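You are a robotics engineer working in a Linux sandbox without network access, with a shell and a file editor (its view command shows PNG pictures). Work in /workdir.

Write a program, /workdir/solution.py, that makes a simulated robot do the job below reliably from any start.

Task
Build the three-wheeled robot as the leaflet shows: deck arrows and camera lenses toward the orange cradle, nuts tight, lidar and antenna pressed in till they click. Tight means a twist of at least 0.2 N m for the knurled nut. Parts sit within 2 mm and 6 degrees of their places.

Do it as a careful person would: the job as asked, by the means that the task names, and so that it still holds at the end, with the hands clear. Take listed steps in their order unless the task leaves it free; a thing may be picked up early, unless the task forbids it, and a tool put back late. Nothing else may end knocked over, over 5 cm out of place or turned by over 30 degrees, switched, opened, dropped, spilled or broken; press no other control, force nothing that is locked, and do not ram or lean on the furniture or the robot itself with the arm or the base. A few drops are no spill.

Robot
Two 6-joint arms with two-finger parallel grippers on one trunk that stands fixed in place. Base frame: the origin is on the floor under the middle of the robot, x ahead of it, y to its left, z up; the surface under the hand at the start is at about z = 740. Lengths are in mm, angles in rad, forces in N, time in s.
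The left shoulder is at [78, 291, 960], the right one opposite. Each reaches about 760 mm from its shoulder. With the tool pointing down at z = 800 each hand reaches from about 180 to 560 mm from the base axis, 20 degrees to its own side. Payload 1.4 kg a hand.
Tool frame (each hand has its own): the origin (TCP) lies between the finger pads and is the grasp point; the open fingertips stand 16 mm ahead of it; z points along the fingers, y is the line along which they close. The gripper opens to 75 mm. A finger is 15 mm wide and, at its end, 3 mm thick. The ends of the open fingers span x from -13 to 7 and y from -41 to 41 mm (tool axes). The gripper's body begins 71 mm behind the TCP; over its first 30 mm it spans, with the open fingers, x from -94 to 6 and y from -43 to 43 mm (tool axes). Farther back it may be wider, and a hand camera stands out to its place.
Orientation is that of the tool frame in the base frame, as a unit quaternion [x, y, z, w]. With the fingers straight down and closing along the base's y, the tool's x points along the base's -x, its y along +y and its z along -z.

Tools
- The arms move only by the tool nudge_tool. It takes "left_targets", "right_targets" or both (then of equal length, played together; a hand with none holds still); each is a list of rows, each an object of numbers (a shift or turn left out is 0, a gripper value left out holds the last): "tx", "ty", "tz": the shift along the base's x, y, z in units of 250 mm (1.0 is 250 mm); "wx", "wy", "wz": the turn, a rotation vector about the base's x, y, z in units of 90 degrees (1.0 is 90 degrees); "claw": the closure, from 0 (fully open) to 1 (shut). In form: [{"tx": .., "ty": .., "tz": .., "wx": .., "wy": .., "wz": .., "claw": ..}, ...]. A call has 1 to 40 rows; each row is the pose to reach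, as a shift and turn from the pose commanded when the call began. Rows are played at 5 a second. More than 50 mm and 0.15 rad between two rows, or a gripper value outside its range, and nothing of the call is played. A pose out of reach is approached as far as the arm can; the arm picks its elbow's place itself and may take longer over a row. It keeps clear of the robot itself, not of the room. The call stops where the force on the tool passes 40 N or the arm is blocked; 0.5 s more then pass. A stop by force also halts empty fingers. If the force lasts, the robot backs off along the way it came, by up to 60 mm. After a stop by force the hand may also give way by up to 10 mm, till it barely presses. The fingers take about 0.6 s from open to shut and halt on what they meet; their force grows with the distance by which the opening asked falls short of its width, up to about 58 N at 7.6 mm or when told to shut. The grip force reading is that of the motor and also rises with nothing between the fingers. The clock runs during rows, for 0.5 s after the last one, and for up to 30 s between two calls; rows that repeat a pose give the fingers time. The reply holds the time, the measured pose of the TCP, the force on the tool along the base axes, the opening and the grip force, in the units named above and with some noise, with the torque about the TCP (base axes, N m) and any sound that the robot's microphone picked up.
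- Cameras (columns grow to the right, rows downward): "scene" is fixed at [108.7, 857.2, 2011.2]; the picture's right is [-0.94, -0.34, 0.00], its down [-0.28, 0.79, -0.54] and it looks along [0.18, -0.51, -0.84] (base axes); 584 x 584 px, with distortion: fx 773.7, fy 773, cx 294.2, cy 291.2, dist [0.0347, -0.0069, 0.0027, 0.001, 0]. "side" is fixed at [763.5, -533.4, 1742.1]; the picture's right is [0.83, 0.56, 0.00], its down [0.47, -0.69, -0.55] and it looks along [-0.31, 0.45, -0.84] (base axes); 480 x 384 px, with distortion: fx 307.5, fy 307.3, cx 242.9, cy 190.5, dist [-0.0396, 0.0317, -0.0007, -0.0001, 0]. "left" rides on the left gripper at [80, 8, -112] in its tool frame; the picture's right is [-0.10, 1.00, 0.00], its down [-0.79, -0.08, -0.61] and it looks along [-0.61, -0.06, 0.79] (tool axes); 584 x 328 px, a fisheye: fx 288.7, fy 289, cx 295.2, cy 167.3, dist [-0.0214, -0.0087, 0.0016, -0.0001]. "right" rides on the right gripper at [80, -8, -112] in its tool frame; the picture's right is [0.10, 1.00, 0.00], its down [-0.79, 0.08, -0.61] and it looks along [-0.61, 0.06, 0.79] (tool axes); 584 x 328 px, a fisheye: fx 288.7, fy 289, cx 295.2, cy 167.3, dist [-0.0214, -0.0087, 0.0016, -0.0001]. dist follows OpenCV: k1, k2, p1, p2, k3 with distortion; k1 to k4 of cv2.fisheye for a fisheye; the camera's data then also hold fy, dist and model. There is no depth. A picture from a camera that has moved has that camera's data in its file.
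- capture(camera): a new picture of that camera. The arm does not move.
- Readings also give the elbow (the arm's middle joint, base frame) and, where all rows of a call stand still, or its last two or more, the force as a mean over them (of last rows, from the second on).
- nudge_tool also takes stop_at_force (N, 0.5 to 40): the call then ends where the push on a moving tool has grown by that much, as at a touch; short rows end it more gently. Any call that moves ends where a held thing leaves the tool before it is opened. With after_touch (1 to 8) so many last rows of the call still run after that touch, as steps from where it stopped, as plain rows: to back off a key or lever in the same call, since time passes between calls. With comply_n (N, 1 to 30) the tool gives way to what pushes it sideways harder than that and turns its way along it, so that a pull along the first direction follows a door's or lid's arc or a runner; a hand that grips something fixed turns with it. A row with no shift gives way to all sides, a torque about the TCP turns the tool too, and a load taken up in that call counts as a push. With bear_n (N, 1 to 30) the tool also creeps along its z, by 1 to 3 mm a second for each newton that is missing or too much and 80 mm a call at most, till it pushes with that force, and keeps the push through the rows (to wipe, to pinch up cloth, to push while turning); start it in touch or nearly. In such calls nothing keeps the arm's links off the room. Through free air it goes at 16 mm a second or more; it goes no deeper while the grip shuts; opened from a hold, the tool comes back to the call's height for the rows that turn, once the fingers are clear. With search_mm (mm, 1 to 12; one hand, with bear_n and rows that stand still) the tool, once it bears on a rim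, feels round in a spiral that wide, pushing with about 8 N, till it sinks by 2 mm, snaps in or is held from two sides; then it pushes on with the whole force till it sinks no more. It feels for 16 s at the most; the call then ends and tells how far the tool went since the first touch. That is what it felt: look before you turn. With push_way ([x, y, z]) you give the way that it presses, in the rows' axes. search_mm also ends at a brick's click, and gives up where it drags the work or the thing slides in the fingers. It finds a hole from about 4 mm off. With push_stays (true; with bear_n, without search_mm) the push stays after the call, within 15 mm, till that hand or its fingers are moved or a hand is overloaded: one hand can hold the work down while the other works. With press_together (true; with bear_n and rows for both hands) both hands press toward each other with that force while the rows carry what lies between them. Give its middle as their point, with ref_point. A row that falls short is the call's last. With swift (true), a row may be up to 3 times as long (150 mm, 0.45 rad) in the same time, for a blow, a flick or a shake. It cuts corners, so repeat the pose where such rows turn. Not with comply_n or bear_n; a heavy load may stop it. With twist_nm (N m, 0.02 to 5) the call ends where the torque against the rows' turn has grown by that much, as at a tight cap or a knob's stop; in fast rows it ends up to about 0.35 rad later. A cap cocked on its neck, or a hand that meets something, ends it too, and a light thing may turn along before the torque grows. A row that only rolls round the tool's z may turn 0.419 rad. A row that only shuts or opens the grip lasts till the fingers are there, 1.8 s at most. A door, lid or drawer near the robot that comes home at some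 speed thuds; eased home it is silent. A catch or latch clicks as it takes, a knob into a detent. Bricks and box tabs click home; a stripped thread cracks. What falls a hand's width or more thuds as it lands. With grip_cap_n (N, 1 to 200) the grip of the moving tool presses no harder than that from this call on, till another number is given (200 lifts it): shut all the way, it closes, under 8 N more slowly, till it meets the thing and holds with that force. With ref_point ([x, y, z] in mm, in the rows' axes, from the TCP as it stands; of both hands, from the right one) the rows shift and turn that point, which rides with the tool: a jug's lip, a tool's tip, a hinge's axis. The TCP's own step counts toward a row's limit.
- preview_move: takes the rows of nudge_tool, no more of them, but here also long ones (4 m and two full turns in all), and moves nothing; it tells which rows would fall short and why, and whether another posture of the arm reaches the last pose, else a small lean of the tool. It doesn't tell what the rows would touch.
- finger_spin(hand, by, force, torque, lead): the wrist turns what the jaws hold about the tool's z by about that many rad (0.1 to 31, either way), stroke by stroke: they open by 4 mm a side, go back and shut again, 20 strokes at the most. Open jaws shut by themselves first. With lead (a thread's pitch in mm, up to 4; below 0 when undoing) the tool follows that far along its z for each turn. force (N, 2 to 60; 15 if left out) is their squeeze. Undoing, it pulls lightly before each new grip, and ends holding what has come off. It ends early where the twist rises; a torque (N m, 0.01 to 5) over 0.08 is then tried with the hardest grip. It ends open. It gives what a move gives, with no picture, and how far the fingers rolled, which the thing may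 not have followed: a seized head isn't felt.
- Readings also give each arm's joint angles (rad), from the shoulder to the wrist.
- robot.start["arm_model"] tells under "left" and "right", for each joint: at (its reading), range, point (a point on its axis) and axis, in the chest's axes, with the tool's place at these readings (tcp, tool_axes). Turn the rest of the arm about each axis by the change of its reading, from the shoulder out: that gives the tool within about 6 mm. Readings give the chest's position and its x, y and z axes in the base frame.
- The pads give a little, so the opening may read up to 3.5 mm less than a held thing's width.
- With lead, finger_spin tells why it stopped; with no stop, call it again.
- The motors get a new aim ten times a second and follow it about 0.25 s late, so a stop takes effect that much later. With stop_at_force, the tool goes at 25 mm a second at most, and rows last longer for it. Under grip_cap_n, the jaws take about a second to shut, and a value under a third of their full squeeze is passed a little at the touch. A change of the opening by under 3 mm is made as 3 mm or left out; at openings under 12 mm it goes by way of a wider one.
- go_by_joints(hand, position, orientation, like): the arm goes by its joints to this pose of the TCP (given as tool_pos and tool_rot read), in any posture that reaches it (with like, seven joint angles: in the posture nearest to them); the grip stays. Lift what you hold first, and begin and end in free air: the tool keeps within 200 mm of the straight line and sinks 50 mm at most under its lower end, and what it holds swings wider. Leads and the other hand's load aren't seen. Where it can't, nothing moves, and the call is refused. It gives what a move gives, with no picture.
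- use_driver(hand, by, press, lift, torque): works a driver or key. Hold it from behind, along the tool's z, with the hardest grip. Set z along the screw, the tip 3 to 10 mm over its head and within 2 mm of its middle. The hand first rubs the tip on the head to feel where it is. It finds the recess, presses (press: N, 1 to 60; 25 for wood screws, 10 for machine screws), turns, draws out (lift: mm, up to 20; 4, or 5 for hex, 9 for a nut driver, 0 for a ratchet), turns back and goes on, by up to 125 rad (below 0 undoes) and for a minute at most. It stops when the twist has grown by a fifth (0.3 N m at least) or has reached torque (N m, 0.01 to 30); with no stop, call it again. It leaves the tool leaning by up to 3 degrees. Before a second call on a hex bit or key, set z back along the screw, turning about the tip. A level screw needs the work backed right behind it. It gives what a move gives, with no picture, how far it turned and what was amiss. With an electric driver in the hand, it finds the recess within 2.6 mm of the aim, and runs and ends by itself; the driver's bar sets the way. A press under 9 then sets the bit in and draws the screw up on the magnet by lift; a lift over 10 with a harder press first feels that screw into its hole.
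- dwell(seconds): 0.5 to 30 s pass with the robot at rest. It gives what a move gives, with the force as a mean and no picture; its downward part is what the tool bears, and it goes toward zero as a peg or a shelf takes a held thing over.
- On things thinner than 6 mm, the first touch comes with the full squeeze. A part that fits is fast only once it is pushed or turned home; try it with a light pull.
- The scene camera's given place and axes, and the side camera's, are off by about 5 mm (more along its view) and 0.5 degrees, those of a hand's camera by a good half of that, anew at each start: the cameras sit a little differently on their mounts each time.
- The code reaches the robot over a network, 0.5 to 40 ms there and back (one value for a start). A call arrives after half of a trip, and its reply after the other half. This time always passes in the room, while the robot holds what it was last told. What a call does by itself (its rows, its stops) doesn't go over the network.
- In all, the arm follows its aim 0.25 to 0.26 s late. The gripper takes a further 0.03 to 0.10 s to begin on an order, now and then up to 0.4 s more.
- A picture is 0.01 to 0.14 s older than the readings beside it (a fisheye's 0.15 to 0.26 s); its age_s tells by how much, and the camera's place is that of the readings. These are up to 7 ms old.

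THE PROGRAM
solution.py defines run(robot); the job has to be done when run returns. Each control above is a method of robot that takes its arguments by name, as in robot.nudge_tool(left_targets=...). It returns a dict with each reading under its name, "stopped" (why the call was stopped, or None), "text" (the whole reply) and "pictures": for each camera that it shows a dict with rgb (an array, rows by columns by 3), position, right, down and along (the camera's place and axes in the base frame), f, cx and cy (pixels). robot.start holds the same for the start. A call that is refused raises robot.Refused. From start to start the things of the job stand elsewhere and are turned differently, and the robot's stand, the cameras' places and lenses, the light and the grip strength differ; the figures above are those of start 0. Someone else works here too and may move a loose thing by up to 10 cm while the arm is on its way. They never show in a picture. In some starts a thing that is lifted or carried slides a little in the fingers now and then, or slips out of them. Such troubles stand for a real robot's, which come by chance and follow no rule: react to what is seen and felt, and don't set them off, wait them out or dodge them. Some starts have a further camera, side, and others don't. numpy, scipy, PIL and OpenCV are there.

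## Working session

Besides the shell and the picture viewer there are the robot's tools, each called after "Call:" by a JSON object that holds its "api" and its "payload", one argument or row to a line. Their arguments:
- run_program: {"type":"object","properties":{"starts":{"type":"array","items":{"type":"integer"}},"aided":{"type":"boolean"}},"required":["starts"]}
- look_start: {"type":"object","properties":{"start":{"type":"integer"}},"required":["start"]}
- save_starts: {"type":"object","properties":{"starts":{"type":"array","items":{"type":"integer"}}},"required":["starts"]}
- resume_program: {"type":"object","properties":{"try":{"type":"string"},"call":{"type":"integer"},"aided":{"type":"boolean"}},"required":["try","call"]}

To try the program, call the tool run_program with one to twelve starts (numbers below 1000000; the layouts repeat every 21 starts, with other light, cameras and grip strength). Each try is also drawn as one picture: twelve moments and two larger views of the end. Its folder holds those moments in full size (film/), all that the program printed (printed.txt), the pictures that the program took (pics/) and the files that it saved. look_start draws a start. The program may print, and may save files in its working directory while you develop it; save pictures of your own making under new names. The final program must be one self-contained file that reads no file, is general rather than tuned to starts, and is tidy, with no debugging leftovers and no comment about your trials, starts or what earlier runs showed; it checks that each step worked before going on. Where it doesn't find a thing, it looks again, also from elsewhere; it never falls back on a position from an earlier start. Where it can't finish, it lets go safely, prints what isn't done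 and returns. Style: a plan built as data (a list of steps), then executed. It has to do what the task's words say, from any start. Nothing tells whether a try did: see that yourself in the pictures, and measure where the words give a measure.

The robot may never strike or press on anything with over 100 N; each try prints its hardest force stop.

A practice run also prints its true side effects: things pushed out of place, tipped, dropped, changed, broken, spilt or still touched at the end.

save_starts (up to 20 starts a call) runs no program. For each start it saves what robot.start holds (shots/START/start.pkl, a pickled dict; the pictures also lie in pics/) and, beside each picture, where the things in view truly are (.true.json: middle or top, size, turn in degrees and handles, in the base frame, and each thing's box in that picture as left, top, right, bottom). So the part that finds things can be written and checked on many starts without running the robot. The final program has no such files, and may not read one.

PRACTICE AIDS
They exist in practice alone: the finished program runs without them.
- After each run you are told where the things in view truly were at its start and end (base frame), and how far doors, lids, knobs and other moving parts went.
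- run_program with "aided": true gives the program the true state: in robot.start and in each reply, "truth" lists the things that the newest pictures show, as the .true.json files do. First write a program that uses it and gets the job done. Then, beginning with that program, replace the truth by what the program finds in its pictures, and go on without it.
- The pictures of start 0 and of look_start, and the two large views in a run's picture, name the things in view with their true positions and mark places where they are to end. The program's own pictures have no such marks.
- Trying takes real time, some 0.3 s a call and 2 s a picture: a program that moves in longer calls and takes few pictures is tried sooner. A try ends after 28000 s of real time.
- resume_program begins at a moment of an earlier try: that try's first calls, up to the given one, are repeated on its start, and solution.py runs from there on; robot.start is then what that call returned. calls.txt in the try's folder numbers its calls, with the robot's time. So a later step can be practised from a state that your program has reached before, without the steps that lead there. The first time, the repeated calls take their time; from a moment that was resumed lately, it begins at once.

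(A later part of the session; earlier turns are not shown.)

```bash
cd /workdir; sed -n 274,296p src/j_hands.py; cat src/h_eyes.py src/k_plan.py
```

```text
            aim += outward * advance * (np.clip(-2.5 - last[0], 0, 2) + (not aloft))
            arm.send([aim + (-1) ** count * swing * across + (-1) ** (count // 2) * radians(2) * about * (not aloft)], pace=4)
            now = off()
            heights.append(self.height(body, step))
            note("  rub", count, self.state(arm, step), "swing", swing, "lag", np.degrees(arm.aim - arm.reading))  #dbg
            if heights[-1] < level - depth or self.rig.clicks > clicks:
                return norm(now) < 5
            if now[0] > 3 or not advance and count > 4:
                break
            swing, last = np.clip(swing + 0.4 * (5.5 - abs(now[1] - last[1])) * (count > 0), 4, 12), now
        return False

    def insert(self, arm, step, move):
        """Carries the part over its seat and gets it started there; gives the cameras that see this."""
        body, drop = arm.load, (move.target - self.seat_frame(step))[2, 3]
        way = arm.joints_for(shift(z=np.linspace(step.entry + 14 - drop, 0, 4)) @ self.tool_for(body, move.target))
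        if not np.isfinite(way).all():
            raise Trouble(f"the {body.name} is not held so that it reaches its seat")
        travel(arm, way[0])
        self.see(arm, [arm.hand])
        cameras = self.watch(arm, step, way[1:])
        for attempt in range(4):
            self.approach(arm, step, cameras)
# ---------------------------------------------------------------- looking

KIT = {"lower": 1, "upper": 1, "battery": 1, "computer": 1, "drive": 3, "long": 3, "nut": 3,
       "lidar": 1, "stereo": 1, "antenna": 1, "short": 3}
DECKS, SPACERS = ("lower", "upper"), ("short", "long")
SWEEP = [(-120, 170), (-130, 440), (70, 470), (230, 420), (190, 150)]


class Eyes:
    """Takes the cameras where they are needed, and keeps the list of bodies true to what they show."""

    def __init__(self, rig):
        self.rig, self.sight, self.album, self.chassis, self.faced, self.hints = rig, rig.sight, [], None, [], {}

    def parts(self, kind):
        return [body for body in self.sight.bodies if body.kind == kind]

    def missing(self):
        return [kind for kind, count in KIT.items() for _ in range(count - len(self.parts(kind)))]

    def keep(self, count):
        """Drops all but the last pictures."""
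        while len(self.album) > count:
            self.sight.forget(self.album.pop(0))

    def shoot(self, camera):
        """A new picture, by which the camera's place is corrected from what is built so far.

        If that fits badly, arm and work may stand further from their places than was thought.
        """
        sight, picture = self.sight, self.rig.capture(camera)
        self.album.append(picture)
        self.keep(30)
        built = [body for body in sight.bodies if body is self.chassis or body.seated and body.kind in DECKS]
        prior, trials, areas = sight.belief, [], np.array([sight.presence(picture, body)[1] for body in built])
        for doubt in (0, 0.3, 0.8) if camera in HANDS and areas.sum() > 2500 else (0,):
            sight.belief = prior.copy()
            if doubt:
                sight.doubt(camera, doubt ** 2)
                self.jostle(4 * doubt, 4 * doubt)
            shares = [max(sight.fit(picture, body) or 0, 0.44) for body in built]
            trials.append((shares @ areas / (areas.sum() + 1) - 0.1 * doubt ** 0.25, sight.belief))
            if doubt: note("  doubt", camera, doubt, shares, areas, [trial[0] for trial in trials])  #dbg
            if trials[-1][0] > 0.53:
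                break
        sight.belief = max(trials, key=lambda trial: trial[0])[1]
        return picture

    def jostle(self, distance, degrees):
        """Allows for what is built having shifted and turned in the jig, in which it has some play."""
        built = [self.chassis, *(body for body in self.sight.bodies if body.seated)]
        self.sight.nudge(built, np.zeros(3), spread(distance, distance, 0.02, 0.02, 0.02, degrees))

    def look(self, arm, target, near, far, slope, space=None, **wishes):
        travel(arm, (space or Space(arm)).viewpoint(np.array(target, float), near, far, slope, **wishes))
        return self.shoot(arm.hand)

    def nearest_arm(self, point):
        return min(self.rig.arms.values(), key=lambda arm: norm(arm_base(arm.hand) - point) + 1000 * bool(arm.load))

    def calibrate(self):
        """Finds the chassis, and learns from it how the arms and cameras truly stand."""
        sight = self.sight
        for heading in (1.05, 1.25, 0.85, 1.1):
            pictures = []
            for arm in self.rig.arms.values():
                travel(arm, PARKED[arm.hand] + (SIDE[arm.hand] * heading, 0, 0, 0, 0, 0))
                pictures.append(self.shoot(arm.hand))
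            for picture in pictures:
                for finger in sight.fingers[picture.camera][:2]:
                    sight.fit(picture, finger)
            found = [(frame, order) for order in (pictures, pictures[::-1])
                     for frame, _, _ in Search(sight, order[:1]).candidates("station")[:1]]
            for least, (frame, order) in itertools.product((0.68, 0.68, 0.64, 0.64, 0.6, 0.57), found):
                before = sight.belief.copy()
                chassis = sight.add("station", shift(*frame[:3, 3]) @ STATION, spread(35, 35, 0.01, 0.01, 0.01, 8))
                if all(sight.fit(picture, chassis, least) for picture in order):
                    self.chassis = chassis
                    break
                sight.forget(chassis)
                sight.belief = before
            if self.chassis:
                break
        else:
            raise Trouble("the chassis is not to be seen")
        sight.station = sight.where(self.chassis) @ STATION
        for arm in self.rig.arms.values():
            for roll, slope in ((-70, 60), (0, 75), (70, 45)):
                picture = self.look(arm, carry(sight.where(self.chassis), (0, 0, 40)), 270, 340, slope, roll=radians(roll))
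                for finger in sight.fingers[arm.hand][:2]:
                    sight.fit(picture, finger)
        sight.station = sight.where(self.chassis) @ STATION
        self.chassis.kind, self.chassis.shape = "chassis", SHAPES["chassis"]
        for kind, frame in (("jig", sight.where(self.chassis)), ("racks", sight.station)):
            sight.tie(sight.add(kind, frame, np.eye(6)), self.chassis, frame, spread(0.3, 0.3, 0.1, 0.01, 0.01, 0.05))
        Search(sight, self.album).find("leaflet")

    def sweep(self):
        """Pictures of the whole bench."""
        for arm in self.rig.arms.values():
            for x, y in SWEEP:
                target = carry(self.sight.station, (x, -SIDE[arm.hand] * y, 0)) + self.sight.random.normal(size=3) * (20, 20, 0)
                with suppress(Trouble):
                    self.look(arm, target, 300, 460, 60)
            travel(arm, PARKED[arm.hand])
        for camera in self.rig.fixed_cameras:
            self.shoot(camera)

    def search(self):
        """Looks in the pictures at hand for whatever is not known; tells whether all is known then."""
        search = Search(self.sight, self.album, self.hints)
        for kind in ["leaflet"] * (not self.parts("leaflet")) + self.missing():
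            body = search.find(kind)
            note("found", kind, body and self.sight.where(body)[:3, 3])  #dbg
        return not self.missing()

    def survey(self):
        for _ in range(2):
            self.sweep()
            if self.search():
                break
        self.rig.floor = BENCH
        self.keep(0)

    def check(self, picture, *wanted):
        """Fits the loose parts that are near in the picture, and looks for those that are gone; tells whether none was."""
        sight, gone = self.sight, []
        for body in sorted(sight.bodies, key=lambda body: -body.shape.radius):
            if body.kind in KIT and not body.seated and not body.hand:
                gain, area = sight.presence(picture, body)
                if body in wanted or area > 300:
                    if gain < -0.8 or sight.fit(picture, body, 0.4) == 0 and (gain < 0.3 or body in wanted):
                        gone.append(body)
            elif body in wanted:
                sight.fit(picture, body, 0.4)
        if gone:
            self.relocate(gone)
        return not gone

    def relocate(self, bodies):
        """Looks for these parts anew: first round where they were, then all over the bench."""
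        places = [self.sight.where(body)[:3, 3] for body in bodies]
        note("relocate", [body.kind for body in bodies], places)  #dbg
        for body in bodies:
            self.sight.forget(body)
        self.keep(1)
        self.rig.floor = BENCH + 60
        for place in places[:3]:
            ways = []
            for slope in (70, 45):
                picture = self.look(self.nearest_arm(place), (*place[:2], BENCH + 20), 300, 420, slope, unlike=ways)
                ways.append(self.sight.where(picture)[:3, 2])
        if self.search():
            self.rig.floor = BENCH
        else:
            self.survey()

    def face(self, body):
        """Tells the stereo camera's front from its back by the lighter strip under its lenses."""
        sight, evidence, ways = self.sight, 0, []
        patches = np.array([[(11.45, y, z) for y in np.linspace(-half, half, 9) for z in heights]
                            for half, heights in ((25, (3.5, 5.5, 7.5)), (12, (15, 18, 21)))])
        for _ in range(4):
            frame = sight.where(body)
            picture = self.look(self.nearest_arm(frame[:3, 3]), carry(frame, body.shape.middle), 200, 340, 40,
                                unlike=[frame[:3, 1]] * 3 + ways)
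            if not self.check(picture, body):
                return
            camera = inverse(sight.where(body)) @ sight.where(picture)
            side = np.sign(camera[0, 3])
            points = carry(inverse(camera), patches * (side, 1, 1))
            pixels, depth = picture.pixels(points), norm(points, axis=2)
            seen = picture.shows(pixels) & (sight.cast(picture, unit(points).reshape(-1, 3))[0].reshape(depth.shape) > depth - 2)
            if seen.mean(1).min() > 0.4:
                strip, panel = (np.median(row[mask]) for row, mask in zip(sample(picture.tones, pixels)[..., 0], seen))
                evidence += side * np.clip(np.log(strip / panel) / 0.2 - 1, -1, 1) * abs(unit(camera[:3, 3])[0])
                note("face", side, np.log(strip / panel), evidence, camera[:3, 3])  #dbg
            if abs(evidence) > 0.45:
                break
            ways = [sight.where(picture)[:3, 2]]
        if evidence < 0:
            sight.belief.values[body] = sight.belief.values[body] @ HALF_TURNS[1]
        self.faced.append(body)
# ---------------------------------------------------------------- the job

PLAN = [
    *(Step("drive", "chassis", third @ shift(78, 0, 45), 11.4) for third in THIRDS),
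    *(Step("short", "chassis", third @ shift(-STUD_OUT, 0, 45), 101, (0, 12, 24, 36)) for third in THIRDS),
    Step("lower", "chassis", shift(z=60), 71, (0, 10, 20)),
    Step("computer", "lower", shift(52.1, 0, 4), 7, finish="centre"),
    Step("battery", "lower", shift(-8.1, 0, 4), 12, finish="centre"),
    *(Step("long", "chassis", third @ shift(-STUD_OUT, 0, 89), 67, (0, 12, 24, 36)) for third in THIRDS),
    Step("upper", "chassis", shift(z=114), 17),
    *(Step("nut", "chassis", third @ shift(-STUD_OUT, 0, 118), 13, (6.7,), "screw") for third in THIRDS),
    Step("antenna", "upper", shift(-30.2, 52, 12.6), 8, (2,), "press", 3),
    Step("lidar", "upper", shift(z=8.7), 8.3, (2,), "push", 3),
    Step("stereo", "upper", shift(57.9, 0, 4), 7, finish="centre"),
]


def run(robot):
    hands, todo = Hands(Eyes(Rig(robot))), list(PLAN)
    try:
        hands.eyes.calibrate()
        hands.eyes.survey()
        checkpoint(hands.eyes, "surveyed")  #dbg
        while todo:
            note("=== STEP", len(PLAN) - len(todo), todo[0].kind)  #dbg
            hands.place(todo[0])
            todo.pop(0)
            checkpoint(hands.eyes)  #dbg
    except hands.rig.troubles as trouble:
        print(f"Giving up: {trouble}.")
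        note(traceback.format_exc())  #dbg
        with suppress(*hands.rig.troubles):
            hands.recover(todo[0])
    for arm in hands.rig.arms.values():
        with suppress(*hands.rig.troubles):
            park(arm)
    print("Not fitted: " + ", ".join(KINDS[step.kind].name for step in todo) if todo else "The robot is built.")
```

```bash
cd /workdir; cat src/d_vision.py
```

```text
# ---------------------------------------------------------------- pictures

class Picture:
    """One picture with its lens, and with what the arms hid from it."""

    def __init__(self, camera, data):
        self.camera, self.rgb = camera, np.asarray(data["rgb"])
        self.focal = np.array([data["f"], data.get("fy", data["f"])])
        self.centre = np.array([data["cx"], data["cy"]])
        self.fisheye = data.get("model") == "fisheye"
        self.dist = np.asarray(data.get("dist", np.zeros(5)), float)
        u, _, v = np.linalg.svd(np.array([data["right"], data["down"], data["along"]], float).T)
        self.read_pose = pose(u @ v, data["position"])
        self.size = np.array(self.rgb.shape[1::-1])
        self.tones = self.posture = None
        self.fingers, self.hands, self.links = [], [], np.zeros((0, 4))

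    def balance(self, bench_colour):
        smooth = cv2.GaussianBlur(self.rgb.astype(np.float32), (0, 0), 0.6)
        self.tones = (smooth / bench_colour @ TO_TONES).astype(np.float32)

    def pixels(self, points):
        """Pixels of points that are given in the camera's frame."""
        k = self.dist
        if self.fisheye:
            off = np.hypot(points[..., 0], points[..., 1]) + 1e-9
            angle = np.minimum(np.arctan2(off, points[..., 2]), 1.4)
            flat = points[..., :2] * (angle * np.polyval([*k[3::-1], 1], angle ** 2) / off)[..., None]
        else:
            x, y = (np.clip(points[..., i] / np.maximum(points[..., 2], 1e-3), -1.3, 1.3) for i in (0, 1))
            r2 = x * x + y * y
            gain = np.polyval([k[4], k[1], k[0], 1], r2)
            flat = np.stack([x * gain + 2 * k[2] * x * y + k[3] * (r2 + 2 * x * x),
                             y * gain + k[2] * (r2 + 2 * y * y) + 2 * k[3] * x * y], -1)
        return flat * self.focal + self.centre

    def rays(self, pixels):
        matrix = np.array([[self.focal[0], 0, self.centre[0]], [0, self.focal[1], self.centre[1]], [0, 0, 1]])
        undo = cv2.fisheye.undistortPoints if self.fisheye else cv2.undistortPoints
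        flat = undo(np.ascontiguousarray(pixels, float).reshape(-1, 1, 2), matrix, self.dist)[:, 0]
        return unit(np.c_[flat, np.ones(len(flat))])

    def shows(self, pixels, border=3, vignette=True):
        inside = ((pixels > border) & (pixels < self.size - 1 - border)).all(-1)
        if self.fisheye and vignette:
            inside &= norm((pixels - self.centre) / self.focal, axis=-1) < 0.98
        return inside


def sample(image, pixels):
    """The image's values at a two-dimensional array of pixels."""
    pixels = np.asarray(pixels, np.float32)
    return cv2.remap(image, pixels[..., 0], pixels[..., 1], cv2.INTER_LINEAR, borderMode=cv2.BORDER_REPLICATE)


def explained(seen, expected, material):
    """Like likeness, but a face may also lie in shadow, or something unknown may cover it."""
    plain = (material == MATERIAL["bench"]) | (material == MATERIAL["fixture"])
    dimmed = expected - np.where(plain, 0.24, 0.45)[..., None].astype(np.float32) * np.array([1, 0, 0], np.float32)
    shadow = np.where(plain, MATERIAL["shadow"], material)
    anything = 2.6 - 8 * (abs(seen[..., 1]) + abs(seen[..., 2])).clip(0, 0.3)
    return np.maximum(np.maximum(likeness(seen, expected, material), likeness(seen, dimmed, shadow) - 1), anything)


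# ---------------------------------------------------------------- what is known, and how well

# How far the joints truly are from their readings, as mean and spread in degrees: a fixed zero, sag for
# each N m of load, play against the last motion, and a rest that follows no rule.
JOINT_ERRORS = {
    "zero": ((0, 0, 0, 0, 0, 0), (0.6, 0.7, 0.8, 3.3, 2.2, 2.6)),
    "sag": ((0, 0.03, 0, 0.7, 1.0, 0), (0, 0.04, 0.08, 0.3, 0.6, 0)),
    "play": ((-0.15, -0.04, -0.03, -0.25, -0.1, -0.25), (0.07, 0.07, 0.07, 0.2, 0.1, 0.15)),
    "rest": ((0, 0, 0, 0, 0, 0), (0.08, 0.08, 0.1, 0.25, 0.15, 0.15)),
}
# How far an arm's base may be from its place, and its upper arm from its length.
BUILD_ERRORS = {"base": spread(11, 9, 3.5, 0.4, 0.5, 0.1), "length": spread(2.5, 0, 0, 0, 0, 0)}
EDGE_COUNT, EDGE_NOISE = 30, 0.45
GRAIN = 0.65  # Close up, edges are measured in steps of this length, and not in pixels.


class Belief:
    """A Kalman filter over named blocks of six numbers, each a pose or a plain vector."""

    def __init__(self):
        self.values, self.slots, self.cov = {}, {}, np.zeros((0, 0))

    def copy(self):
        twin = Belief()
        twin.values, twin.slots, twin.cov = dict(self.values), dict(self.slots), self.cov.copy()
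        return twin

    def span(self, name):
        return slice(6 * self.slots[name], 6 * self.slots[name] + 6)

    def put(self, name, value, cov, follows=None):
        """(Re)defines a block whose error is noise of this covariance plus a linear map of other blocks' errors."""
        if name not in self.slots:
            self.slots[name] = min(set(range(len(self.slots) + 1)) - set(self.slots.values()))
            self.cov = np.pad(self.cov, (0, max(0, 6 * self.slots[name] + 6 - len(self.cov))))
        mapping = self.matrix(follows or {})
        cross, span = mapping @ self.cov, self.span(name)
        self.cov[span], self.cov[:, span] = cross, cross.T
        self.cov[span, span] = cross @ mapping.T + cov
        self.values[name] = value

    def loosen(self, name, cov):
        self.cov[self.span(name), self.span(name)] += cov

    def drop(self, name):
        self.slots.pop(name, None)
        self.values.pop(name, None)

    def matrix(self, parts):
        out = np.zeros((6, len(self.cov)))
        for name, part in parts.items():
            out[:, self.span(name)] += part
        return out

    def observe(self, matrix, surprise, noise):
        """Takes in a measurement of a linear map of the error."""
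        cross = self.cov @ matrix.T
        gain = cross @ np.linalg.inv(matrix @ cross + noise)
        self.values = self.stepped(self.values, gain @ surprise)
        self.cov -= gain @ cross.T

    def stepped(self, values, step):
        return {name: twisted(value, step[self.span(name)]) if value.ndim == 2 else value + step[self.span(name)]
                for name, value in values.items()}


@dataclass(eq=False)
class Body:
    """A rigid thing. Its pose is a block of the belief, in the base frame or in that of the hand that holds it."""
    kind: str
    shape: Shape
    hand: str = None
    seated: bool = False

    @property
    def name(self):
        return KINDS[self.kind].name


@dataclass
class Posture:
    """An arm as it was read, and the factors by which the blocks of its error model turn its joints."""
    hand: str
    joints: np.ndarray
    tool: np.ndarray
    factors: dict


@dataclass
class Edges:
    """Points on a body's visible edges, with the edges found across each of them in a picture."""
    index: np.ndarray
    pixels: np.ndarray
    normals: np.ndarray
    slopes: np.ndarray
    steps: np.ndarray
    filters: np.ndarray
    trust: np.ndarray
    offsets: np.ndarray = None
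    scores: np.ndarray = None


class Sight:
    """Keeps the belief about arms, cameras and bodies, and corrects it from pictures."""

    def __init__(self):
        self.belief, self.bodies, self.postures, self.openings = Belief(), [], {}, {}
        self.bench_colours, self.station = {}, shift(470, 0, BENCH)
        self.random = np.random.default_rng(1)
        self.fingers = {}
        for hand in HANDS:
            for block, (mean, sigma) in JOINT_ERRORS.items():
                self.belief.put((hand, block), radians(mean), np.diag(radians(sigma) ** 2))
            self.belief.put((hand, "base"), pose(at=arm_base(hand)) @ turn("y", radians(-0.85)), BUILD_ERRORS["base"])
            self.belief.put((hand, "length"), np.zeros(6), BUILD_ERRORS["length"])
            self.belief.put((hand, "mount"), np.eye(4), spread(1.8, 1.8, 3.5, 0.25, 0.25, 0.25))
            self.fingers[hand] = [Body(kind, SHAPES[kind], hand) for kind in ("finger+", "finger-", "palm")]
        self.add("trunk", np.eye(4), np.zeros((6, 6)))

    # ---- arms and cameras

    def read(self, hand, joints, opening):
        """Takes in an arm's readings. The part of its error that follows no rule fades as its joints move."""
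        old = self.postures.get(hand)
        play = np.zeros(6)
        if old:
            travel = joints - old.joints
            travel *= abs(travel) > 0.0015
            play = np.clip(old.factors[hand, "play"] + travel / 0.004, -1, 1)
            keep = np.exp(-abs(travel) / 0.25 - norm(travel) / 1.0 - 0.05 * (travel != 0))
            block = hand, "rest"
            self.belief.put(block, self.belief.values[block] * keep,
                            np.diag(radians(JOINT_ERRORS["rest"][1]) ** 2 * (1 - keep ** 2)), {block: np.diag(keep)})
        self.postures[hand] = Posture(hand, joints, tool_at(hand, joints), self.factors(hand, joints, play))
        self.openings[hand] = opening
        for body, side in zip(self.fingers[hand], (0.5, -0.5, 0)):
            self.belief.put(body, shift(y=side * opening), spread(0.1, 0.3, 0.1, 0.02, 0.02, 0.02))

    @staticmethod
    def factors(hand, joints, play):
        return {(hand, "zero"): np.ones(6), (hand, "sag"): gravity_load(hand, joints),
                (hand, "play"): play, (hand, "rest"): np.ones(6)}

    def joint_error(self, factors):
        return sum(self.belief.values[block] * factor for block, factor in factors.items())

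    def take(self, camera, data):
        picture = Picture(camera, data)
        if camera in HANDS:
            now = self.postures[camera]
            rest = camera, "rest"
            self.belief.put(picture, self.belief.values[rest], np.diag(radians([0.02] * 6) ** 2), {rest: np.eye(6)})
            factors = {picture if block == rest else block: factor for block, factor in now.factors.items()}
            picture.posture = Posture(camera, now.joints, picture.read_pose, factors)
            picture.fingers = [(body.shape, inverse(picture.read_pose) @ now.tool @ self.belief.values[body])
                               for body in self.fingers[camera]]
        elif camera not in self.belief.values:
            self.belief.put(camera, np.eye(4), spread(5, 5, 8, 0.5, 0.5, 0.5))
        others = [hand for hand in HANDS if hand != camera]
        picture.hands = [(body.shape, self.where(body)) for hand in others for body in self.fingers[hand]]
        picture.links = np.vstack([link_balls(hand, self.joints(hand)) for hand in others])
        picture.balance(self.bench_colour(picture))
        return picture

    def bench_colour(self, picture):
        pixels = np.stack(np.meshgrid(*(np.arange(6, n, 12) for n in picture.size)), -1).reshape(-1, 2)
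        pixels = pixels[picture.shows(pixels)]
        _, material, _ = self.cast(picture, picture.rays(pixels))
        colours = picture.rgb[pixels[:, 1], pixels[:, 0]][material == MATERIAL["bench"]].astype(float)
        if len(colours) > 40:
            level = colours.sum(1)
            middling = (level >= np.percentile(level, 35)) & (level <= np.percentile(level, 70))
            self.bench_colours[picture.camera] = np.median(colours[middling], axis=0) + 1
        return self.bench_colours.get(picture.camera, np.full(3, 125.0))

    def true_frame(self, posture, local=np.eye(4)):
        """Where a frame that rides on the tool truly is, and how that depends on the blocks."""
        hand, joints, longer = posture.hand, posture.joints + self.joint_error(posture.factors), self.longer(posture.hand)
        frame, stand = tool_at(hand, joints, longer) @ inverse(tool_at(hand, posture.joints)) @ posture.tool, self.stand(hand)
        slopes = twist_axes(stand) @ jacobian(hand, joints, (frame @ local)[:3, 3], longer)
        parts = {block: slopes * factor for block, factor in posture.factors.items()}
        parts[hand, "base"] = twist_at((stand @ frame @ local - self.belief.values[hand, "base"])[:3, 3])
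        parts[hand, "length"] = np.pad((turn("z", joints[0]) @ turn("y", joints[1]))[:3, 2:3], ((0, 3), (0, 5)))
        return stand @ frame, parts

    def doubt(self, hand, share):
        """Takes back this share of what has been learnt about the arm."""
        for block, cov in {**BUILD_ERRORS, "zero": np.diag(radians(JOINT_ERRORS["zero"][1]) ** 2)}.items():
            self.belief.loosen((hand, block), share * cov)

    def longer(self, hand):
        return self.belief.values[hand, "length"][0]

    def stand(self, hand):
        """Takes poses from where the arm should stand to where it does."""
        return self.belief.values[hand, "base"] @ pose(at=-arm_base(hand))

    def joints(self, hand):
        """The arm's true joint angles."""
        return self.postures[hand].joints + self.joint_error(self.postures[hand].factors)

    def linked(self, thing):
        """Pose of a body or of a picture's camera in the base frame, and its slopes by the blocks."""
        if isinstance(thing, Picture):
            block = (thing.camera, "mount") if thing.posture else thing.camera
            local = self.belief.values[block]
            parent, parts = self.true_frame(thing.posture, local) if thing.posture else (thing.read_pose, {})
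        else:
            block, local = thing, self.belief.values[thing]
            parent, parts = self.true_frame(self.postures[thing.hand], local) if thing.hand else (np.eye(4), {})
        return parent @ local, {**parts, block: twist_axes(parent)}

    def where(self, thing):
        return self.linked(thing)[0]

    def tool(self, hand):
        return self.true_frame(self.postures[hand])[0]

    def relation(self, body, other):
        """Matrix from the belief's error to the body's twist against another thing, about the body's origin."""
        (frame, parts), (other_frame, other_parts) = self.linked(body), self.linked(other)
        offset = frame[:3, 3] - other_frame[:3, 3]
        return self.belief.matrix(parts) - twist_at(offset) @ self.belief.matrix(other_parts)

    # ---- bodies

    def add(self, kind, frame, cov, follows=None):
        body = Body(kind, SHAPES[kind])
        self.bodies.append(body)
        self.belief.put(body, frame, cov, follows)
        return body

    def forget(self, thing):
        self.belief.drop(thing)
        if thing in self.bodies:
            self.bodies.remove(thing)

    def attach(self, body, hand, grasp):
        """The pads centre a part and turn it square to them; along them it stays as it was."""
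        slip = twist_between(np.eye(4), inverse(self.tool(hand)) @ self.where(body) @ grasp) * (1, 0, 1, 0, 1, 0)
        body.hand = hand
        self.belief.put(body, twisted(np.eye(4), slip) @ inverse(grasp), np.zeros((6, 6)))
        self.loosen_grip(body, spread(1.2, 0.4, 1.2, 1.5, 2, 1.5))

    def loosen_grip(self, body, cov):
        lever = twist_at(self.belief.values[body][:3, 3])
        self.belief.loosen(body, lever @ cov @ lever.T)

    def release(self, body, cov):
        frame, parts = self.linked(body)
        body.hand = None
        self.belief.put(body, frame, cov, parts)

    def tie(self, body, base, frame, cov):
        """Takes the body to be at this frame, give or take the covariance, and to share the errors of the base."""
        base_frame, parts = self.linked(base)
        lever = twist_at(frame[:3, 3] - base_frame[:3, 3])
        self.belief.put(body, frame, cov, {block: lever @ part for block, part in parts.items()})

    def nudge(self, bodies, step, cov):
        """Takes these bodies to have moved as one by this step, give or take a twist about the first."""
        origin, levers = self.where(bodies[0])[:3, 3], np.zeros((len(self.belief.cov), 6))
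        for body in bodies:
            levers[self.belief.span(body)] = twist_at(self.where(body)[:3, 3] - origin)
            self.belief.values[body] = pose(at=step) @ self.belief.values[body]
        self.belief.cov += levers @ cov @ levers.T

    def on_bench(self, points, margin=5):
        spot = carry(inverse(self.station), points)[..., :2]
        return ((spot > BENCH_AREA[0] + margin) & (spot < BENCH_AREA[1] - margin)).all(-1)

    def cast(self, picture, rays, skip=None):
        """Depth, material and normal that each ray of the picture should meet."""
        camera = self.where(picture)
        origin, ways = camera[:3, 3], rays @ camera[:3, :3].T
        depth = np.where(ways[:, 2] < -0.01, (BENCH - origin[2]) / np.minimum(ways[:, 2], -0.01), 1e5)
        spots = origin + ways * depth[:, None]
        beside_trunk = (spots[:, 0] < 205) & (abs(spots[:, 1]) < 460)
        material = np.select([~self.on_bench(spots), beside_trunk], [MATERIAL["unknown"], MATERIAL["gloom"]], MATERIAL["bench"])
        normal = np.tile(UP, (len(rays), 1))
        toward = picture.links[:, :3] - origin
        along = ways @ toward.T
        covered = (((toward ** 2).sum(1) - along ** 2 < (picture.links[:, 3] + 12) ** 2) & (along > 0)).any(1)
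        depth[covered], material[covered] = 1, MATERIAL["unknown"]
        scene = [(body.shape, self.where(body)) for body in self.bodies if body is not skip] + picture.hands
        if picture.posture:
            unmounted = camera @ inverse(self.belief.values[picture.camera, "mount"])
            scene += [(shape, unmounted @ local) for shape, local in picture.fingers]
        for shape, frame in scene:
            toward = carry(frame, shape.middle) - origin
            along = ways @ toward
            near = np.flatnonzero((toward @ toward - along ** 2 < shape.radius ** 2) & (along > -shape.radius))
            if len(near):
                far, stuff, facing = shape.hit(carry(inverse(frame), origin), ways[near] @ frame[:3, :3])
                closer = far < depth[near]
                near = near[closer]
                depth[near], material[near], normal[near] = far[closer], stuff[closer], facing[closer] @ frame[:3, :3].T
        return depth, material, normal

    def presence(self, picture, body):
        """How much better the picture's colours agree with the body than with its absence, and over how many pixels."""
        shape, frame, camera = body.shape, self.where(body), self.where(picture)
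        relative = inverse(camera) @ frame
        points = carry(relative, shape.skin)
        rays, depth, pixels = unit(points), norm(points, axis=1), picture.pixels(points)
        facing = -(shape.skin_normals @ relative[:3, :3].T * rays).sum(1)
        seen = np.flatnonzero((facing > 0.1) & picture.shows(pixels))
        if len(seen):
            seen = seen[self.cast(picture, rays[seen])[0] > depth[seen] - 2]
        if not len(seen):
            return 0.0, 0.0
        found = shades(sample(picture.tones, pixels[None, seen])[0])
        _, behind, normal = self.cast(picture, rays[seen], body)
        material = shape.skin_materials[seen]
        gain = (likeness(found, shades(lit(material, shape.skin_normals[seen] @ frame[2, :3])), material)
                - explained(found, shades(lit(behind, normal[:, 2])), behind))
        area = shape.skin_areas()[seen] * facing[seen] * (picture.focal[0] / depth[seen]) ** 2
        return np.clip(gain, -4, 6) @ area / area.sum(), area.sum()

    # ---- fitting a body to a picture

    def edges(self, picture, body, most=320):
        """The body's edges that the picture should show, with the step in tones that is expected across each."""
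        shape, frame, camera = body.shape, self.where(body), self.where(picture)
        relative = inverse(camera) @ frame
        toward = shape.edge_points - inverse(relative)[:3, 3]
        front = [(faces * toward).sum(1) < 0 for faces in shape.edge_faces]
        index = np.flatnonzero(np.where(shape.edge_round, front[0] != front[1], front[0] | front[1]))
        points = carry(relative, shape.edge_points[index])
        pixels = picture.pixels(points)
        ways = picture.pixels(points + 0.2 * shape.edge_ways[index] @ relative[:3, :3].T) - pixels
        seen = np.flatnonzero(picture.shows(pixels) & (norm(ways, axis=1) * norm(points, axis=1) > 0.05 * picture.focal[0]))
        grain = np.clip(GRAIN * picture.focal[0] / norm(points, axis=1), 1, 3)[:, None]
        cells = np.c_[pixels[seen] // (2.5 * np.median(grain)), np.arctan2(ways[seen, 1], ways[seen, 0]) % np.pi // 0.8]
        seen = seen[np.unique(cells, axis=0, return_index=True)[1]]
        seen = self.random.permutation(seen)[:3 * most]
        if len(seen):
            seen = seen[self.cast(picture, unit(points[seen]))[0] > norm(points[seen], axis=1) - 0.7][:int(1.4 * most)]
        if len(seen) < 6:
            return None
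        index, points, pixels, grain = index[seen], points[seen], pixels[seen], grain[seen]
        normals = unit(ways[seen])[:, ::-1] * (1, -1) * grain
        beside = pixels + np.array([-1.6, -0.3, 0.3, 1.6])[:, None, None] * normals
        depth, material, facing = (a.reshape(4, len(seen), *a.shape[1:]) for a in self.cast(picture, picture.rays(beside)))
        tones = lit(material, facing[..., 2])
        steps = tones[2] - tones[1]
        varies = np.hypot(*(MATERIAL_TABLE[material[1:3], 3] * tones[1:3, :, 0] + 0.05))
        filters = steps / np.c_[varies, [0.12] * len(seen), [0.12] * len(seen)] ** 2
        trust = np.sqrt((filters * steps).sum(1))
        trust[(material == MATERIAL["rubber"]).any(0)] *= 0.3
        real = (material[1] != material[2]) | ((facing[1] * facing[2]).sum(1) < 0.8) | (abs(depth[1] - depth[2]) > 6)
        clutter = norm(tones[0] - tones[1], axis=1) + norm(tones[3] - tones[2], axis=1)
        usable = real & (clutter < 0.6 * norm(steps, axis=1) + 0.05)
        gripper = material == MATERIAL["gripper"]
        usable &= gripper[1] != gripper[2] if body.kind.startswith("finger") else ~gripper.any(0)
        gradient = np.stack([(picture.pixels(points + 0.1 * way) - pixels) * 10 for way in camera[:3, :3]], -1)
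        gradient = (gradient * normals[..., None]).sum(1) / grain ** 2
        slopes = np.c_[gradient, np.cross(carry(camera, points) - frame[:3, 3], gradient)]
        keep = np.flatnonzero(usable)[:most]
        if len(keep) < 6:
            return None
        return Edges(*(a[keep] for a in (index, pixels, normals, slopes, steps, filters, trust)))

    @staticmethod
    def search(picture, edges, reach):
        """Finds the likeliest few edges across each point."""
        offsets = np.arange(-reach - 1.5, reach + 1.6, 0.5)
        line = edges.pixels[:, None] + offsets[:, None] * edges.normals[:, None]
        along = (edges.normals[:, ::-1] * (1, -1))[:, None]
        profile = sum(sample(picture.tones, line + k * along) for k in (-1, 0, 1)) / 3
        change = profile[:, 4:] - profile[:, :-4]
        sure = edges.trust > 0.9
        expected = np.maximum((edges.filters * edges.steps).sum(1), 1e-6)
        response = np.where(sure[:, None], (change * edges.filters[:, None]).sum(2) / (0.5 * expected[:, None]),
                            abs(change[..., 0]) / 0.2)
        before, middle, after = response[:, :-2], response[:, 1:-1], response[:, 2:]
        peak = (middle > before) & (middle >= after) & (middle > 0.12) & picture.shows(line[:, 3:-3], 1)
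        exact = offsets[3:-3] + 0.25 * (after - before) / np.maximum(2 * middle - before - after, 1e-6)
        score = np.where(peak, np.tanh(1.6 * middle), 0)
        best = np.argsort(-score / (1 + (exact / (1.5 * reach)) ** 2), axis=1)[:, :3 if reach < 8 else 5]
        edges.offsets = np.clip(np.take_along_axis(exact, best, 1), -99, 99)
        edges.scores = np.take_along_axis(score, best, 1)

    def match(self, edges, cov, reach):
        """The twist that best lays the edges on those found: information, its gradient and the share matched."""
        weight = np.clip(edges.trust / 2, 0.25, 1)
        weight *= min(1, EDGE_COUNT / weight.sum())
        root = np.linalg.cholesky(cov)
        slopes = edges.slopes @ root

        def agree(guesses, width):
            misses = edges.offsets - (guesses @ slopes.T)[..., None]
            fits = edges.scores / (1 + (misses / width) ** 2) ** 2
            best = fits.argmax(-1)[..., None]
            fits, misses = (np.take_along_axis(a, best, -1)[..., 0] for a in (fits, misses))
            return fits * weight, misses, 2 * fits @ weight - (guesses ** 2).sum(1) / 2

        guesses = np.zeros((1, 6))
        if reach > 6:
            tried = self.random.normal(size=(40 * int(reach), 6))
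            guesses = np.vstack([guesses, tried[np.argsort(-agree(tried, max(2, reach / 6))[2])[:int(reach)]]])
        for width in np.r_[np.geomspace(max(2.5, reach / 5), 1.3, 8), 1.3, 1.3]:
            fits, misses, _ = agree(guesses, width)
            fits = fits / (EDGE_NOISE * width / 1.3) ** 2
            guesses = guesses + np.linalg.solve(np.einsum("gn,ni,nj->gij", fits, slopes, slopes, optimize=True) + np.eye(6),
                                                ((fits * misses) @ slopes - guesses)[..., None])[..., 0]
        fits, misses, merit = agree(guesses, 1.3)
        best = merit.argmax()
        share = agree(guesses[best:best + 1], 2.0)[0].sum() / weight.sum()
        weighted = edges.slopes.T * fits[best] / EDGE_NOISE ** 2
        return weighted @ edges.slopes, weighted @ (misses[best] + slopes @ guesses[best]), share

    def fit(self, picture, body, least=0.45):
        """Corrects the belief by the body's edges in the picture, if at least that share of them is found.

        Gives the share, 0 if it is less, and None where the picture shows too little of the body.
        """
        belief = self.belief
        prior, step, slack = belief.values, np.zeros(len(belief.cov)), np.inf
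        for _ in range(5):
            edges = self.edges(picture, body)
            if edges is None:
                belief.values = prior
                return None
            relation = self.relation(body, picture)
            cross = belief.cov @ relation.T
            cov, done = relation @ cross + spread(0.02, 0.02, 0.02, 0.01, 0.01, 0.01), relation @ step
            unsure = np.sqrt(np.percentile(((edges.slopes @ cov) * edges.slopes).sum(1), 80))
            if min(slack, unsure) > 7:
                step, slack = cross @ np.linalg.solve(cov, Canvas(self, picture, body).align(self, body, cov)), 4
                belief.values = belief.stepped(prior, step)
                continue
            slack = min(slack, unsure)
            reach = np.ceil(2.8 * slack + 2.5)
            self.search(picture, edges, reach)
            information, gradient, share = self.match(edges, cov * (slack / unsure) ** 2, reach)
            gain = cross @ np.linalg.inv(np.eye(6) + information @ cov)
            step, slack = gain @ (gradient + information @ done), 1.2
            belief.values = belief.stepped(prior, step)
            if np.percentile(abs(edges.slopes @ (relation @ step - done)), 90) < 1.2:
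                break
        if not body.kind.startswith("finger"): note("   fit", picture.camera, body.kind, share, len(edges.index), self.presence(picture, body), "moved", relation @ step * np.repeat([1, 57.3], 3), "sd", np.sqrt(np.diag(cov)) * np.repeat([1, 57.3], 3))  #dbg
        if share < least:
            belief.values = prior
            return 0.0
        belief.cov -= gain @ information @ cross.T
        belief.cov = (belief.cov + belief.cov.T) / 2
        return share
```

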